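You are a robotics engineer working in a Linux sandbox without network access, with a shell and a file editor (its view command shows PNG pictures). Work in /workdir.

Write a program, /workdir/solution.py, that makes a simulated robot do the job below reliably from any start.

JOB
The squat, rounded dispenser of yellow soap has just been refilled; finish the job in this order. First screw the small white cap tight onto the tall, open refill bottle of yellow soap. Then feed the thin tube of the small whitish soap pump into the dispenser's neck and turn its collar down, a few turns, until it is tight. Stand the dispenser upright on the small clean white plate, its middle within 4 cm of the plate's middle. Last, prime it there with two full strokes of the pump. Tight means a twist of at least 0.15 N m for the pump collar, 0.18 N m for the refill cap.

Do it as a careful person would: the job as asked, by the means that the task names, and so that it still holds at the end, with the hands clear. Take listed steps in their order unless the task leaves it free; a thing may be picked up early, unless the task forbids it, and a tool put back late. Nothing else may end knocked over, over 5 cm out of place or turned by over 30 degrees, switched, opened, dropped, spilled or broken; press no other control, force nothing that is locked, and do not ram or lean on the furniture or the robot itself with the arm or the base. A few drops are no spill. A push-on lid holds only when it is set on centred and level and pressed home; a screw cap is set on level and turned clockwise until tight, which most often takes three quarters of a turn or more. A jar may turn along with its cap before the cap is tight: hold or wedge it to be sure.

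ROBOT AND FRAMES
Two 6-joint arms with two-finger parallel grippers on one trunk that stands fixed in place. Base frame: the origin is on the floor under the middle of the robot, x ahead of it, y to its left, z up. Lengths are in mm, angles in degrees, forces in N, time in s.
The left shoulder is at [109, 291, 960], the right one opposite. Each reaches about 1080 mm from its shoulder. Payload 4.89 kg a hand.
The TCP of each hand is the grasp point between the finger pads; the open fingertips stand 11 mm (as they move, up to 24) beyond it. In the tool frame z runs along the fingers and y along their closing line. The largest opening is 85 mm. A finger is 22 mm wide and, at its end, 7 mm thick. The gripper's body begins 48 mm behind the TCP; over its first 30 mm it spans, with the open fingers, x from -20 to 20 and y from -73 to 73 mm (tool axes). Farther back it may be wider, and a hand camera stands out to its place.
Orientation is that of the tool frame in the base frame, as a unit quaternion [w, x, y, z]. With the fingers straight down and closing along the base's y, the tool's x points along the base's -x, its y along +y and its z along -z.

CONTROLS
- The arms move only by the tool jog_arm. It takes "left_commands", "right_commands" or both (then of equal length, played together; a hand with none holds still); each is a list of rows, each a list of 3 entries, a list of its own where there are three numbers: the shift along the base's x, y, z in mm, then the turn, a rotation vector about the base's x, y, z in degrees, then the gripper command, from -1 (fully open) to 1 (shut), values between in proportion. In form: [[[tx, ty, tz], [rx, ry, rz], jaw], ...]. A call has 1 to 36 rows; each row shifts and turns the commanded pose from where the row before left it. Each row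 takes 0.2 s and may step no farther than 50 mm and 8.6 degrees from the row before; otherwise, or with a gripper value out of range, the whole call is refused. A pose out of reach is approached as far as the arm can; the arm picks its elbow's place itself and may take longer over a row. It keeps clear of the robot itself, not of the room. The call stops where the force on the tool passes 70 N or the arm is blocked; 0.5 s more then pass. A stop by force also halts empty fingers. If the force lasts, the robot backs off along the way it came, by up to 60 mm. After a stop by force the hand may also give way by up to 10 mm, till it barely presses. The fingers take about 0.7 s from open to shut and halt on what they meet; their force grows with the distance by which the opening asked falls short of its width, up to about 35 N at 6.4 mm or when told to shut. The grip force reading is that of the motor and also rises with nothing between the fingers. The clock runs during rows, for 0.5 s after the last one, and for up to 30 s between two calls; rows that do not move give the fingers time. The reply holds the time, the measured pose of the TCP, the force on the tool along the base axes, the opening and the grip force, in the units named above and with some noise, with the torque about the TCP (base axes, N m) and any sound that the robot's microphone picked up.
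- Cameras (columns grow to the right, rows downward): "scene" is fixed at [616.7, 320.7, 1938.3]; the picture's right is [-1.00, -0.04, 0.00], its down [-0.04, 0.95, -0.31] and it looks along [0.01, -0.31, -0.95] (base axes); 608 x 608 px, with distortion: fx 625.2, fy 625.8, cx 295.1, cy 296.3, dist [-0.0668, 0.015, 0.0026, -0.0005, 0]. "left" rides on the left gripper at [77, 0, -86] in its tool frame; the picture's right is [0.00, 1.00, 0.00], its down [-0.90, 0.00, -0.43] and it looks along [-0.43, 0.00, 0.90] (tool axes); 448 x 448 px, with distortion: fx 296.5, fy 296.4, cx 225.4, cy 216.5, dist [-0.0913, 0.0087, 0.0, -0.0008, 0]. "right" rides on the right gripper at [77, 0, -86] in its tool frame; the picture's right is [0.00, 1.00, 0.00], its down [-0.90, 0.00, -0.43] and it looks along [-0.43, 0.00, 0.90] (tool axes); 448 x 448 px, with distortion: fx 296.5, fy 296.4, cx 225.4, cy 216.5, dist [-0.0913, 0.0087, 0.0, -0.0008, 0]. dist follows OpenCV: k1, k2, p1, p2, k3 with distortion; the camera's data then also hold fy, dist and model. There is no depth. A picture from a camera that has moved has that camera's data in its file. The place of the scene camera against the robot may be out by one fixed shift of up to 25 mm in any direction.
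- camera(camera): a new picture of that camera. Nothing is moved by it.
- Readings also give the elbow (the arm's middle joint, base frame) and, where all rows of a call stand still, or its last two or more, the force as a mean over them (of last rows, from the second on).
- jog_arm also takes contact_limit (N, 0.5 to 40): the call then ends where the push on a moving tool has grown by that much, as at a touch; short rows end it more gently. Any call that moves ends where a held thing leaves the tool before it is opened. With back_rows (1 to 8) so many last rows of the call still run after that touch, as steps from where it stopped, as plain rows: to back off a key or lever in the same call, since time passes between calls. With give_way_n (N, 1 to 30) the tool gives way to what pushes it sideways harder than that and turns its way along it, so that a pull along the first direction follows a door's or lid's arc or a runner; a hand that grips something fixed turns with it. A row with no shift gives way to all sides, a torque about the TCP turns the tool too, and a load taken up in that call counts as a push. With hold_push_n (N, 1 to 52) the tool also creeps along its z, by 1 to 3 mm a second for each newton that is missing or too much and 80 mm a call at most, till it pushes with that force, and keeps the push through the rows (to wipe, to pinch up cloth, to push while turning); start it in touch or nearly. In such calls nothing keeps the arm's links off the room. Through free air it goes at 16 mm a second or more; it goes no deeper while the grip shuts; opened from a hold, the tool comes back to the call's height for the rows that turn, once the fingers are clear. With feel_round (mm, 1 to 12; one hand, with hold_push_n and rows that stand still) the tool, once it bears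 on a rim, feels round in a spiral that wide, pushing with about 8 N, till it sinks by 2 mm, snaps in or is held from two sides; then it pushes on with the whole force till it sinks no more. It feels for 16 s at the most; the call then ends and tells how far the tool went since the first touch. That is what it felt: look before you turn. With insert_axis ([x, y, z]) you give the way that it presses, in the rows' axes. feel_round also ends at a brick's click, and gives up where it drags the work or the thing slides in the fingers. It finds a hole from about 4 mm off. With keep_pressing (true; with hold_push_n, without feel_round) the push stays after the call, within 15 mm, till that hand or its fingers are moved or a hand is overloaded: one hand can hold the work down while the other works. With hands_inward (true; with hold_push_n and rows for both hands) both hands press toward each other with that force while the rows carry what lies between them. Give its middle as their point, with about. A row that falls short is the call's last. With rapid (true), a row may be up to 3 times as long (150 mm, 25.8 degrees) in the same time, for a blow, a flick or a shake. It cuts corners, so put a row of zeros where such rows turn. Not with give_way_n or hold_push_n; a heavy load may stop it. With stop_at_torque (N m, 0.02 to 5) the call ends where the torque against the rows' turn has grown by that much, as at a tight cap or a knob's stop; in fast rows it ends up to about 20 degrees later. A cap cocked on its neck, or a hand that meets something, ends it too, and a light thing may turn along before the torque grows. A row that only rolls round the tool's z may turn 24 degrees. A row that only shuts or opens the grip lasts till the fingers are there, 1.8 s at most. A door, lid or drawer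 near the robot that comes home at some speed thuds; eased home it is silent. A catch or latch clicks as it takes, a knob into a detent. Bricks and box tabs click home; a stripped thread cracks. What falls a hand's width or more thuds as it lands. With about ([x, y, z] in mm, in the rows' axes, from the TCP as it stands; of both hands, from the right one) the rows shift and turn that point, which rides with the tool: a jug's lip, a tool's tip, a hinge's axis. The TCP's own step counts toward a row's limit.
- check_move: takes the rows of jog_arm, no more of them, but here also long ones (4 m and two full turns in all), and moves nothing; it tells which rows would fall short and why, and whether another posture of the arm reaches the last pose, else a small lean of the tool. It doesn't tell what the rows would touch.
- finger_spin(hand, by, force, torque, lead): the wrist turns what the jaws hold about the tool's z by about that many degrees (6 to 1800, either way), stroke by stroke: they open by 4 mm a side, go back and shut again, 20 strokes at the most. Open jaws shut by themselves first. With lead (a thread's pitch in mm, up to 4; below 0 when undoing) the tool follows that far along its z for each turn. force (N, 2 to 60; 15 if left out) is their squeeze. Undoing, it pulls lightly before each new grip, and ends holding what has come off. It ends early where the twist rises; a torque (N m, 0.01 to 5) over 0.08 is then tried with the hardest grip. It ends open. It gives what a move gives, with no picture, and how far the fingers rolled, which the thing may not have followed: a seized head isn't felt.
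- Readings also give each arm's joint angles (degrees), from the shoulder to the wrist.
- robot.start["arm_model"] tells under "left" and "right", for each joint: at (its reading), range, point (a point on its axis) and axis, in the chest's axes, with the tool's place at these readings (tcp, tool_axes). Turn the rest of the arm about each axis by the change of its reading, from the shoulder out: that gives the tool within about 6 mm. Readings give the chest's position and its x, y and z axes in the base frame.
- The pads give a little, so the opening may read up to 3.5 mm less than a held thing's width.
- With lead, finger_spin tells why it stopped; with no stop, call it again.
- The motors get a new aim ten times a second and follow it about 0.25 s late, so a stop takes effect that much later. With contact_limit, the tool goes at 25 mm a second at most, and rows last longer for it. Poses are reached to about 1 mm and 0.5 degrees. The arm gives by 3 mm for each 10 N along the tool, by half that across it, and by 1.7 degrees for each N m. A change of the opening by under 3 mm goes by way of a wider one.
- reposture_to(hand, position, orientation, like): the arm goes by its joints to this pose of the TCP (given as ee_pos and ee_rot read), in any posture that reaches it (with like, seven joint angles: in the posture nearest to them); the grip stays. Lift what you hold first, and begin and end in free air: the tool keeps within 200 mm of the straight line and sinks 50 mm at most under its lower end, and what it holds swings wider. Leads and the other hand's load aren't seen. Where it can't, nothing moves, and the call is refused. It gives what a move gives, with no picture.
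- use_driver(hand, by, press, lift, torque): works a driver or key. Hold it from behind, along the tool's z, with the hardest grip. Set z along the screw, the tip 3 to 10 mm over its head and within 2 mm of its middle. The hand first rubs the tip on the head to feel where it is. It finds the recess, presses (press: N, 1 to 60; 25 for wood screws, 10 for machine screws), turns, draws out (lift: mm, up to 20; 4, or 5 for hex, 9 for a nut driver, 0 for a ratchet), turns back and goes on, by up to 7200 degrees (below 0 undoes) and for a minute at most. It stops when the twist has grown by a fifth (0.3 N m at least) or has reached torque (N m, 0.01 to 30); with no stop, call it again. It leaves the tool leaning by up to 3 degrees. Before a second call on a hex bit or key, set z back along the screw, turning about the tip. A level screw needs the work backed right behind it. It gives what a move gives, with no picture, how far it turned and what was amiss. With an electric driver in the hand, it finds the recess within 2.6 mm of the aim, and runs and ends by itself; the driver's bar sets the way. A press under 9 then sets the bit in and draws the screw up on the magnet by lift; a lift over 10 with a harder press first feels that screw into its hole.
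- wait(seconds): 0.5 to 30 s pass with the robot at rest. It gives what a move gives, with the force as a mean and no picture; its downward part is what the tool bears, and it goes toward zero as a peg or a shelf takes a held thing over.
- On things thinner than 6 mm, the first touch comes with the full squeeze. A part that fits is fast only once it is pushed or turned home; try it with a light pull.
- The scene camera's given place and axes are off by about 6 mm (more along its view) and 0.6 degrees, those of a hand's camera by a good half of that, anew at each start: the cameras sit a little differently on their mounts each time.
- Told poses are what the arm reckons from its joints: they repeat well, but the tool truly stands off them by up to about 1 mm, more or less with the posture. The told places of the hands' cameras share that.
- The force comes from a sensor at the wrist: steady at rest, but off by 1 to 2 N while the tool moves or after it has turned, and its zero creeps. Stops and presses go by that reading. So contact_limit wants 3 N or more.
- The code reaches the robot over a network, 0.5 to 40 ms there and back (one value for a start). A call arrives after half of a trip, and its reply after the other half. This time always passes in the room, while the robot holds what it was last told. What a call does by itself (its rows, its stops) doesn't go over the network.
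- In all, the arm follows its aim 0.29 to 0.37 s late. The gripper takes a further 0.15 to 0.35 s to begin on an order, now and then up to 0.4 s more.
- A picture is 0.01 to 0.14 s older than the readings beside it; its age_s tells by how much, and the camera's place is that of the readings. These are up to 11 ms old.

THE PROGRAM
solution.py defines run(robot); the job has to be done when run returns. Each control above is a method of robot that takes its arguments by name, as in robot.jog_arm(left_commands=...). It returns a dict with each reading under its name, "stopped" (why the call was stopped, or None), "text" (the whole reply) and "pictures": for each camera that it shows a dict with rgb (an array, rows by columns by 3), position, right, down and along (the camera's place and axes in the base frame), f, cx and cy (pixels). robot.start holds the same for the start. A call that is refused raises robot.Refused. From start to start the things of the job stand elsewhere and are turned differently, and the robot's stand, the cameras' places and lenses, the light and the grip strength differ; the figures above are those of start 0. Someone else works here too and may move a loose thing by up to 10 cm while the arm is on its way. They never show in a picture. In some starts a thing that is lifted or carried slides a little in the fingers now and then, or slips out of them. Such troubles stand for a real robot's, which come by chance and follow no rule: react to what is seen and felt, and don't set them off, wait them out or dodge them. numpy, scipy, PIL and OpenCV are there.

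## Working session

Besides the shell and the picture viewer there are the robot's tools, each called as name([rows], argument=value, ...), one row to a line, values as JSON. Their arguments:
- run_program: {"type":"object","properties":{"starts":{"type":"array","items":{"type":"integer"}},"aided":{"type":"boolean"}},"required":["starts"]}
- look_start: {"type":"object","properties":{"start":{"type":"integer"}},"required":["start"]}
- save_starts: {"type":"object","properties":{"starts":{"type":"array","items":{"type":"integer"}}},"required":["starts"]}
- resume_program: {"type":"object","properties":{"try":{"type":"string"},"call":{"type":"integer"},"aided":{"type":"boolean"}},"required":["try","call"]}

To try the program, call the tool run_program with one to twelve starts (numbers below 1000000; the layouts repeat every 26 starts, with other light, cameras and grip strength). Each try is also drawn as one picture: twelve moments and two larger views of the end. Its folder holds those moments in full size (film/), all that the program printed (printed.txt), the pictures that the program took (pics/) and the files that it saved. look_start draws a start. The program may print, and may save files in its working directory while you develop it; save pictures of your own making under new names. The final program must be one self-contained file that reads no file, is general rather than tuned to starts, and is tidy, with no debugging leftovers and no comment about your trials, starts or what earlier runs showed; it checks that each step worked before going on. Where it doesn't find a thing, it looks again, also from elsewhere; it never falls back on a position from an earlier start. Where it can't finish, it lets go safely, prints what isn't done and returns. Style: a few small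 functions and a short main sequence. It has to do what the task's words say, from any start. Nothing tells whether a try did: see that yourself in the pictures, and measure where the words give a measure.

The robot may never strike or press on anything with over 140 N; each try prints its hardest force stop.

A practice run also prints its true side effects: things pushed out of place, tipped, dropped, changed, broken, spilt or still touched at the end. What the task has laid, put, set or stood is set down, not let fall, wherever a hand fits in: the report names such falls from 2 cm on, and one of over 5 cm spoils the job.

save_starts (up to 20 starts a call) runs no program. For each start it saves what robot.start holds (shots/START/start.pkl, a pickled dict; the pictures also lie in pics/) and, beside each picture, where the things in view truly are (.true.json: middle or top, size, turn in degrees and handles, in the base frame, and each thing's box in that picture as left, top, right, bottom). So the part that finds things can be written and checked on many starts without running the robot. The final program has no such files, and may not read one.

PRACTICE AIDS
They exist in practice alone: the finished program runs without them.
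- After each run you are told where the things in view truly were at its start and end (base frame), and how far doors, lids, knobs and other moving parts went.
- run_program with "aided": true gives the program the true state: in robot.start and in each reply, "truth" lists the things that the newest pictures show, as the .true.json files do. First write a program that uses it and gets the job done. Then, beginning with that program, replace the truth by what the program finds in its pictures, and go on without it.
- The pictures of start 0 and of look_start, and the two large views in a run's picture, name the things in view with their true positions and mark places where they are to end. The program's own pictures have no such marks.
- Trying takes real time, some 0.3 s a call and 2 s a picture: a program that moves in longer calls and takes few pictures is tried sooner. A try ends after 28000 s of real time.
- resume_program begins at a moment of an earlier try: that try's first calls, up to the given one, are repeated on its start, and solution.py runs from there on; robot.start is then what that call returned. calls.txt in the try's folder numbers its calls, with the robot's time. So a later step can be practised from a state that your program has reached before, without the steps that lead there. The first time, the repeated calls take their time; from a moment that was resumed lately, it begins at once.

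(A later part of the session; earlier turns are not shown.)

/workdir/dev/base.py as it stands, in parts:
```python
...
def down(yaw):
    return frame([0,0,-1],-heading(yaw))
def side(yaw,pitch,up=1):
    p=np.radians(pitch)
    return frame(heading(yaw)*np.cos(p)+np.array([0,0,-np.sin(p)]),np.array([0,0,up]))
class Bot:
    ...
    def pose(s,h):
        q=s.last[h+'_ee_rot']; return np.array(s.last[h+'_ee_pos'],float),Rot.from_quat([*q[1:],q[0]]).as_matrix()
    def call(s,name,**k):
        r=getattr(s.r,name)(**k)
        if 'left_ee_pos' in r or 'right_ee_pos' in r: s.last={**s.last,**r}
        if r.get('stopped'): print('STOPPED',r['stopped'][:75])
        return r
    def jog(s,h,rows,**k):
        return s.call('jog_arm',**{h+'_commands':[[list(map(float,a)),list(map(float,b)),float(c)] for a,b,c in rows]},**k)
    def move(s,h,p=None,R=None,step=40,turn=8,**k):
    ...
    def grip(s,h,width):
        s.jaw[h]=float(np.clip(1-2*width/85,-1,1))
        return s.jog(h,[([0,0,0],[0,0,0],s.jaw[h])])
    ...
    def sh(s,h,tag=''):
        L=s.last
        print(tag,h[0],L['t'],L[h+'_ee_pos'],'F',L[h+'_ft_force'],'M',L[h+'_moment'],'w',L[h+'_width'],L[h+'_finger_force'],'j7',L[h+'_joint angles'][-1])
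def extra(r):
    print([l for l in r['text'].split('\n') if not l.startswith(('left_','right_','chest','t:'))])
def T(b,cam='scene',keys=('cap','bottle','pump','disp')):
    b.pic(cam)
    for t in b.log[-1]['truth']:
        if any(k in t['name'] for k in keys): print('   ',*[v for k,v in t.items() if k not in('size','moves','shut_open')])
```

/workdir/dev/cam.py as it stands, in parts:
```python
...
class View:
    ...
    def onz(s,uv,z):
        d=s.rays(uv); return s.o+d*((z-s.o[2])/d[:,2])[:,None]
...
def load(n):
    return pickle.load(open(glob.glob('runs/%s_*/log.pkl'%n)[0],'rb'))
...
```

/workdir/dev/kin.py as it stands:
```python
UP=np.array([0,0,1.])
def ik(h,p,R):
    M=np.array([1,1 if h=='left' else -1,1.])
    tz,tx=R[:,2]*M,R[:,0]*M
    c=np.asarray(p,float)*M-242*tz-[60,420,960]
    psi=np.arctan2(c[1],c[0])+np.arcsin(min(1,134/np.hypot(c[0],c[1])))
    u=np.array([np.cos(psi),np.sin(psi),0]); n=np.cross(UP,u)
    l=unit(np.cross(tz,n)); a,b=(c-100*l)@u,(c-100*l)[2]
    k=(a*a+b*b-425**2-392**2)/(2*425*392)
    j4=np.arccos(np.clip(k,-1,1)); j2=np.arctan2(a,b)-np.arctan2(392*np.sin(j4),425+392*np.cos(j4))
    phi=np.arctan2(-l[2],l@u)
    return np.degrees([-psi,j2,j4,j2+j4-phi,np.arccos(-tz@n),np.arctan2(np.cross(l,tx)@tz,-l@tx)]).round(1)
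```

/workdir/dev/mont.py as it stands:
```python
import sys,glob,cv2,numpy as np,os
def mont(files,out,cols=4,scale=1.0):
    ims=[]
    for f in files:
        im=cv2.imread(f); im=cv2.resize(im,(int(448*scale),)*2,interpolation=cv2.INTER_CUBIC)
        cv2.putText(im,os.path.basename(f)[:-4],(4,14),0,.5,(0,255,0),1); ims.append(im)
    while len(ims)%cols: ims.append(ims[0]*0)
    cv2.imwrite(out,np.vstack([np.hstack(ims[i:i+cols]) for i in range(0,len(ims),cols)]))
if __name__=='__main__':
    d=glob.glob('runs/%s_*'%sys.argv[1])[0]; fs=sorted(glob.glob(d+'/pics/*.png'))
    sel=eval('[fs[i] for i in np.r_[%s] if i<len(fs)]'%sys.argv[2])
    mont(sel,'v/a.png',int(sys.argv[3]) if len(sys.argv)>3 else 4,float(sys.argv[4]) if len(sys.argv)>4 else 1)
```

View /workdir/v/a.png

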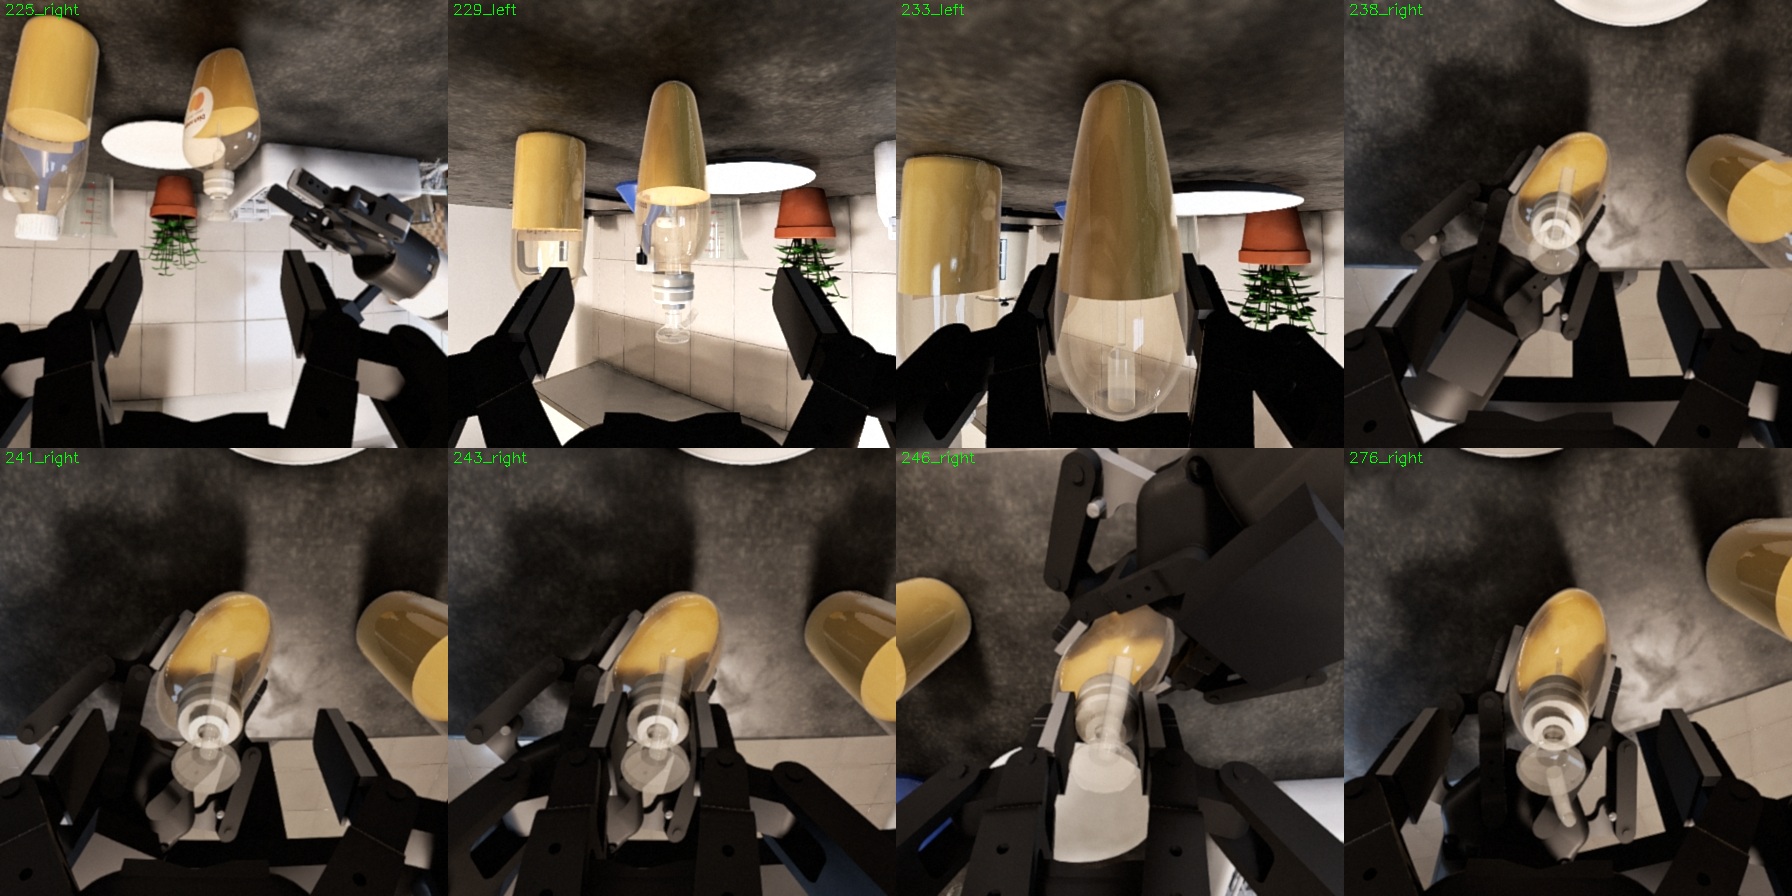

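```bash
cd /workdir && cat > dev/e7.py <<'EOF'
def run(robot):
    b=Bot(robot); Z=[0,0,0]; b.jaw['right']=-1; b.jaw['left']=1
    K=['soap pump','disp']
    b.move('right',[700,80,1110],step=10); b.move('right',[500,-200,1200],down(60))
    b.call('wait',seconds=1); b.sh('left')
    p,R=b.pose('left'); b.move('left',p+[0,0,28],step=5); b.call('wait',seconds=1); b.sh('left','up'); T(b,'scene',K)
    b.move('left',p+[211,-52,28],step=20); T(b,'scene',K)
    b.move('left',p+[211,-52,0],step=2,contact_limit=5); b.sh('left'); T(b,'scene',K)
    b.grip('left',85); p,R=b.pose('left'); b.move('left',p-90*R[:,2],step=10); T(b,'left',K)
    R=side(-25,45,-1); top=np.array([926,40,1068.]); tip=R@[11,0,24]
    b.move('left',top-tip-80*R[:,2]+[0,0,20],R); T(b,'left',K); b.grip('left',0)
    b.move('left',top-tip+[0,0,15],R,step=10); T(b,'left',K); b.call('wait',seconds=1); b.sh('left')
    b.move('left',top-tip+[0,0,-5],R,step=1.5,contact_limit=3); b.sh('left')
    for i in range(14):
        r=b.jog('left',[([0,0,-1.5],Z,1)]+[(Z,Z,1)]*3); b.sh('left'); print('     ',[t.get('now') for t in r['truth'] if t['name']=='soap pump'], [l for l in r['text'].split('\n') if 'sound' in l or 'hear' in l])
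        if r['left_ft_force'][2]>45: break
    T(b,'scene',K)
    b.jog('left',[([0,0,4],Z,1)]*9); T(b,'scene',K); b.call('wait',seconds=1); T(b,'scene',K)
EOF
cat dev/base.py dev/kin.py dev/e7.py > solution.py
```

```text
(no output)
```

resume_program(try="008_start1", call=233, aided=true)

```text
start 1: the program ran to its end; ended at 390 s after 39 calls; force stops 0; side effects: soap pump was pressed out of turn; picture: runs/009_start1/film.png
truly, at the start (base frame, mm): soap refill bottle middle [709.0, -61.0, 993.0], turned 40.0 degrees; soap dispenser middle [716.0, 92.0, 965.0], turned -39.0 degrees; side plate top [927.0, 40.0, 906.0], turned -177.0 degrees; soap pump middle [703.0, 301.0, 912.0], slid to -0.0 (shut 0.0, open 11.0)
truly, at the end (base frame, mm): soap refill bottle middle [709.0, -60.0, 993.0], turned 40.0 degrees; soap dispenser middle [927.0, 40.0, 972.0], turned -39.0 degrees; side plate top [927.0, 40.0, 906.0], turned -177.0 degrees; soap pump middle [922.0, 41.0, 1062.0], slid to -0.0 (shut 0.0, open 11.0); pump collar middle [927.0, 40.0, 980.0], turned -134.0 degrees; side plate middle [927.0, 40.0, 910.0], turned -177.0 degrees; refill cap middle [709.0, -60.0, 1079.0], turned -64.0 degrees; funnel middle [955.0, -165.0, 962.0], turned -90.0 degrees; pot of basil middle [1175.0, 65.0, 1025.0], turned -60.0 degrees; measuring jug middle [1180.0, -150.0, 972.0], turned -110.0 degrees; dish drainer middle [1048.0, 373.0, 950.0], turned -90.0 degrees; kitchen scale middle [965.0, -350.0, 909.0], turned -90.0 degrees
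truly, parts that move: soap pump slides from 0 (shut) to 11 (open) mm: -0 at the start, -0 to 11 on the way, -0 at the end
1.0] -0.0
    soap dispenser [927.0, 40.0, 972.0] -39.0 0 [906.0, 1037.0]
    soap pump [922.0, 41.0, 1062.0] [[927.0, 40.0, 1068.0]] [0.0, 0.0, -1.0] -0.0
    soap dispenser [927.0, 40.0, 972.0] -39.0 0 [906.0, 1037.0]
    soap pump [922.0, 41.0, 1062.0] [[927.0, 40.0, 1068.0]] [0.0, 0.0, -1.0] -0.0
 l 362.9 [918.3, 43.4, 1108.1] F [0.4, -0.1, -0.8] M [-0.02, -0.03, 0.02] w 0.0 29.9 j7 -8.5
STOPPED stopped in row 13 (left hand): the force on the tool changed by as much as 
 l 366.1 [918.1, 43.6, 1093.1] F [0.7, 0.1, 1.0] M [0.0, 0.1, -0.02] w 0.0 31.0 j7 -8.1
 l 367.5 [917.8, 43.6, 1093.0] F [0.5, -0.1, 2.6] M [-0.02, -0.04, 0.0] w 0.0 31.0 j7 -8.1
      [-0.0] []
 l 368.9 [917.6, 43.6, 1092.7] F [1.0, -0.6, 4.3] M [0.02, -0.02, 0.01] w 0.0 31.0 j7 -8.1
      [0.2] []
 l 370.3 [918.0, 43.6, 1091.6] F [0.3, -0.3, 6.2] M [0.04, 0.04, 0.02] w 0.0 30.7 j7 -8.1
      [1.3] []
 l 371.7 [917.7, 43.6, 1091.2] F [1.2, -0.2, 6.8] M [0.0, 0.06, -0.02] w 0.0 31.1 j7 -8.1
      [1.7] []
 l 373.1 [917.6, 43.6, 1089.6] F [0.6, -0.2, 7.1] M [-0.03, -0.06, 0.0] w 0.0 31.0 j7 -8.1
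      [3.2] []
 l 374.5 [917.9, 43.9, 1089.1] F [0.5, -0.1, 8.1] M [-0.05, 0.01, -0.03] w 0.0 31.1 j7 -8.1
      [3.8] []
 l 375.9 [917.8, 43.3, 1088.1] F [0.4, 0.0, 8.9] M [0.05, 0.03, 0.01] w 0.0 30.5 j7 -8.1
      [4.6] []
 l 377.3 [917.9, 44.0, 1087.0] F [0.5, -0.9, 10.0] M [0.03, 0.01, 0.03] w 0.0 31.2 j7 -8.1
      [5.6] []
 l 378.7 [917.8, 44.0, 1086.2] F [0.7, -0.4, 10.4] M [-0.04, -0.04, -0.03] w 0.0 30.6 j7 -8.1
      [6.6] []
 l 380.1 [917.6, 43.4, 1085.2] F [0.7, 0.6, 11.6] M [-0.03, 0.01, -0.05] w 0.0 30.8 j7 -8.1
      [7.5] []
 l 381.5 [917.4, 43.8, 1084.1] F [1.0, -0.7, 12.3] M [-0.03, -0.03, -0.03] w 0.0 31.1 j7 -8.1
      [8.6] []
 l 382.9 [917.5, 43.4, 1083.2] F [0.5, 0.2, 13.1] M [-0.02, -0.05, 0.0] w 0.0 30.8 j7 -8.1
      [9.3] []
 l 384.3 [917.3, 44.1, 1082.2] F [0.7, -0.8, 14.1] M [-0.03, -0.07, 0.01] w 0.0 31.1 j7 -8.1
      [10.3] []
 l 385.7 [917.4, 43.5, 1081.5] F [0.6, 0.2, 14.8] M [-0.02, -0.06, -0.01] w 0.0 30.8 j7 -8.1
      [11.0] []
    soap dispenser [927.0, 40.0, 972.0] -39.0 0 [906.0, 1037.0]
    soap pump [921.0, 41.0, 1051.0] [[926.0, 40.0, 1057.0]] [0.0, 0.0, -1.0] 11.0
    soap dispenser [927.0, 40.0, 972.0] -39.0 0 [906.0, 1037.0]
    soap pump [922.0, 41.0, 1062.0] [[927.0, 40.0, 1068.0]] [0.0, 0.0, -1.0] -0.0
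    soap dispenser [927.0, 40.0, 972.0] -39.0 0 [906.0, 1037.0]
    soap pump [922.0, 41.0, 1062.0] [[927.0, 40.0, 1068.0]] [0.0, 0.0, -1.0] -0.0
```

```bash
cd /workdir && head -22 runs/009_start1/printed.txt; tail -1 runs/009_start1/calls.txt; python3 dev/mont.py 009 2,4,5,7 4 1
```

```text
 l 342.4 [709.6, 96.8, 980.4] F [-0.3, -1.7, 7.2] M [0.88, 0.65, -0.01] w 47.6 40.4 j7 -17.6
up l 345.7 [709.1, 96.8, 1008.4] F [0.3, -1.2, 5.0] M [0.86, 0.64, -0.04] w 47.6 40.4 j7 -17.6
    soap dispenser [715.0, 92.0, 994.0] -39.0 0 [928.0, 1059.0]
    soap pump [710.0, 93.0, 1084.0] [[715.0, 92.0, 1090.0]] [0.0, 0.0, -1.0] -0.0
    soap dispenser [926.0, 40.0, 994.0] -39.0 0 [928.0, 1059.0]
    soap pump [921.0, 41.0, 1084.0] [[926.0, 40.0, 1090.0]] [0.0, 0.0, -1.0] -0.0
STOPPED stopped in row 15 (left hand): the force on the tool changed by as much as 
 l 352.0 [921.2, 45.3, 986.7] F [0.6, -0.1, 0.4] M [0.06, 0.01, 0.0] w 47.6 40.3 j7 -16.3
    soap dispenser [927.0, 40.0, 972.0] -39.0 0 [906.0, 1037.0]
    soap pump [922.0, 41.0, 1062.0] [[927.0, 40.0, 1068.0]] [0.0, 0.0, -1.0] -0.0
    soap dispenser [927.0, 40.0, 972.0] -39.0 0 [906.0, 1037.0]
    soap pump [922.0, 41.0, 1062.0] [[927.0, 40.0, 1068.0]] [0.0, 0.0, -1.0] -0.0
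    soap dispenser [927.0, 40.0, 972.0] -39.0 0 [906.0, 1037.0]
    soap pump [922.0, 41.0, 1062.0] [[927.0, 40.0, 1068.0]] [0.0, 0.0, -1.0] -0.0
    soap dispenser [927.0, 40.0, 972.0] -39.0 0 [906.0, 1037.0]
    soap pump [922.0, 41.0, 1062.0] [[927.0, 40.0, 1068.0]] [0.0, 0.0, -1.0] -0.0
 l 362.9 [918.3, 43.4, 1108.1] F [0.4, -0.1, -0.8] M [-0.02, -0.03, 0.02] w 0.0 29.9 j7 -8.5
STOPPED stopped in row 13 (left hand): the force on the tool changed by as much as 
 l 366.1 [918.1, 43.6, 1093.1] F [0.7, 0.1, 1.0] M [0.0, 0.1, -0.02] w 0.0 31.0 j7 -8.1
 l 367.5 [917.8, 43.6, 1093.0] F [0.5, -0.1, 2.6] M [-0.02, -0.04, 0.0] w 0.0 31.0 j7 -8.1
      [-0.0] []
 l 368.9 [917.6, 43.6, 1092.7] F [1.0, -0.6, 4.3] M [0.02, -0.02, 0.01] w 0.0 31.0 j7 -8.1
272 389.6 s camera
```

View /workdir/v/a.png

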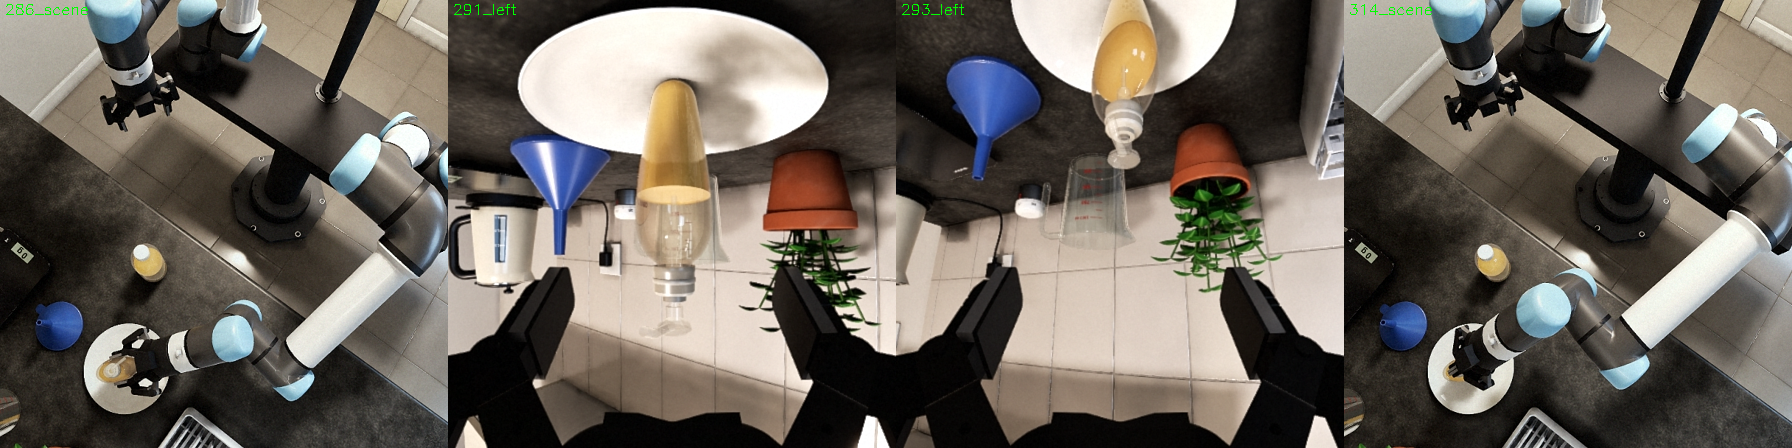

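```bash
cd /workdir && cat > dev/e8.py <<'EOF'
def run(robot):
    b=Bot(robot); Z=[0,0,0]; b.jaw['right']=-1; b.jaw['left']=1
    b.jog('left',[([0,0,-4],Z,1)]*9+[(Z,Z,1)]*3); b.sh('left')
    for i in range(3):
        r=b.jog('left',[([0,0,-1.5],Z,1)]+[(Z,Z,1)]*3); b.sh('left'); print('     ',[t.get('now') for t in r['truth'] if t['name']=='soap pump']); extra(r)
    b.jog('left',[([0,0,5],Z,1)]*12)
    p,R=b.pose('left'); b.move('left',p-60*R[:,2]); T(b,'left',[])
EOF
cat dev/base.py dev/kin.py dev/e8.py > solution.py
```

```text
(no output)
```

resume_program(try="009_start1", call=272, aided=true)

```text
start 1: the program ran to its end; ended at 401 s after 7 calls; force stops 0; side effects: none; picture: runs/010_start1/film.png
truly, at the start (base frame, mm): soap refill bottle middle [709.0, -61.0, 993.0], turned 40.0 degrees; soap dispenser middle [716.0, 92.0, 965.0], turned -39.0 degrees; side plate top [927.0, 40.0, 906.0], turned -177.0 degrees; soap pump middle [703.0, 301.0, 912.0], slid to -0.0 (shut 0.0, open 11.0)
truly, at the end (base frame, mm): soap refill bottle middle [709.0, -60.0, 993.0], turned 40.0 degrees; soap dispenser middle [927.0, 40.0, 972.0], turned -39.0 degrees; side plate top [927.0, 40.0, 906.0], turned -177.0 degrees; soap pump middle [921.0, 41.0, 1062.0], slid to -0.0 (shut 0.0, open 11.0); pump collar middle [927.0, 40.0, 980.0], turned -134.0 degrees; refill cap middle [709.0, -60.0, 1079.0], turned -64.0 degrees; side plate middle [927.0, 40.0, 910.0], turned -177.0 degrees; funnel middle [955.0, -165.0, 962.0], turned -90.0 degrees; pot of basil middle [1175.0, 65.0, 1025.0], turned -60.0 degrees; measuring jug middle [1180.0, -150.0, 972.0], turned -110.0 degrees; dish drainer middle [1048.0, 373.0, 950.0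], turned -90.0 degrees
truly, parts that move: soap pump slides from 0 (shut) to 11 (open) mm: -0 at the start, -0 to 11 on the way, -0 at the end
 l 392.6 [917.8, 43.5, 1081.7] F [0.3, 0.1, 14.7] M [0.0, -0.06, 0.02] w 0.0 30.7 j7 -8.1
 l 394.1 [917.8, 44.0, 1081.5] F [0.7, -0.9, 16.5] M [0.0, -0.04, 0.02] w 0.0 30.9 j7 -8.1
      [11.0]
["left joints allow a turn about the tool's z of: [160.0, -180.0]"]
 l 395.4 [917.6, 43.5, 1081.4] F [0.5, 0.5, 17.7] M [-0.05, -0.07, -0.03] w 0.0 31.1 j7 -8.0
      [11.0]
["left joints allow a turn about the tool's z of: [160.0, -180.0]"]
 l 396.9 [917.5, 44.0, 1081.3] F [0.9, -0.7, 20.1] M [-0.07, -0.17, -0.01] w 0.0 30.8 j7 -8.1
      [11.0]
["left joints allow a turn about the tool's z of: [160.0, -180.0]"]
```

```bash
ls -la --time-style=full-iso /workdir/runs
```

```text
total 40
drwxr-xr-x 10 agent agent 4096 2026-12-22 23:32:27.357996288 +0000 .
drwxr-xr-x  8 agent agent 4096 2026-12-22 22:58:09.889133772 +0000 ..
drwxr-xr-x  4 agent agent 4096 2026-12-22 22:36:44.989874127 +0000 003_start0
drwxr-xr-x  4 agent agent 4096 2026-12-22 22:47:00.757896633 +0000 004_start1
drwxr-xr-x  4 agent agent 4096 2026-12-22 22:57:37.573919908 +0000 005_start1
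drwxr-xr-x  4 agent agent 4096 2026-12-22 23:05:23.741936946 +0000 006_start1
drwxr-xr-x  4 agent agent 4096 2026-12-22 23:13:02.009953695 +0000 007_start1
drwxr-xr-x  4 agent agent 4096 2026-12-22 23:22:13.309973845 +0000 008_start1
drwxr-xr-x  4 agent agent 4096 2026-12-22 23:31:41.861994625 +0000 009_start1
drwxr-xr-x  4 agent agent 4096 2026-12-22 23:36:40.406005536 +0000 010_start1
```

```bash
cd /workdir && cat > dev/t3.py <<'EOF'
import sys; sys.path.insert(0,'dev')
from cam import *
def feats(rgb):
    f=cv2.GaussianBlur(rgb.astype(np.float32),(0,0),.7)+1
    g=f.mean(2); ok=(g>25)&(g<200)
    f=f/np.median(f[ok]/g[ok,None],0)
    r,gg,b=np.moveaxis(f,2,0)
    y=(np.minimum(r,gg)-b)/(f.max(2)+40)
    return y,g
ims=[]
P=[pickle.load(open(f'shots/{i}/start.pkl','rb'))['pictures']['scene'] for i in (0,17,22,3)]
L=load('003'); P+=[L[i]['pic'] for i in (4,5,8,17)]
for p in P:
    y,g=feats(p['rgb'])
    ims.append(cv2.resize(cv2.applyColorMap(np.clip(y*500,0,255).astype(np.uint8),cv2.COLORMAP_TURBO),(400,400)))
bar=cv2.applyColorMap(np.tile(np.linspace(0,255,1600).astype(np.uint8),(20,1)),cv2.COLORMAP_TURBO)
for t in (.1,.2,.3,.4): cv2.putText(bar,'|%.1f'%t,(int(t*500/255*1600),15),0,.5,(0,0,0))
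cv2.imwrite('v/a.png',np.vstack([np.hstack(ims[:4]),np.hstack(ims[4:]),bar]))
# cabinet: top edge from two starts
for i,uv in ((6,[(50,568),(300,560)]),(8,[(20,505),(200,595)])):
    v=View(pickle.load(open(f'shots/{i}/start.pkl','rb'))['pictures']['scene'])
    for z in (1450,1800,2100,2150,2200): print(i,z,v.onz(uv,z)[:,0])
L=load('004'); v=View(L[8]['pic']); 
for z in (1400,1450,1500): print(z,v.onz(np.array([(200,1386-984),(330,1402-984)])/1.1,z))
print(v.onz(np.array([(180,1178-984)])/1.1,900))
L=load('008'); v=View(L[0]['pic']); 
for z in (1400,1450,1500): print(z,v.onz(np.array([(608-448,363),(760-448,405),(545-448,393)]),z))
EOF
python3 dev/t3.py
```

```text
6 1450 [953.63 954.36]
6 1800 [868.76 869.18]
6 2100 [796.01 796.18]
6 2150 [783.88 784.01]
6 2200 [771.76 771.85]
8 1450 [923.5  923.55]
8 1800 [822.86 822.88]
8 2100 [736.59 736.6 ]
8 2150 [722.21 722.22]
8 2200 [707.83 707.84]
1400 [[1201.92 -313.88 1400.  ]
 [1206.06  -15.57 1400.  ]]
1450 [[1290.9  -353.18 1450.  ]
 [1295.58  -16.49 1450.  ]]
1500 [[1379.87 -392.48 1500.  ]
 [1385.09  -17.42 1500.  ]]
[[1272.76 -396.7   900.  ]]
1400 [[1195.14 -548.6  1400.  ]
 [1252.18  -60.2  1400.  ]
 [ 958.53 -517.83 1400.  ]]
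1450 [[1275.3  -644.63 1450.  ]
 [1339.53  -94.71 1450.  ]
 [1008.89 -609.99 1450.  ]]
1500 [[1355.47 -740.67 1500.  ]
 [1426.88 -129.21 1500.  ]
 [1059.24 -702.14 1500.  ]]
```

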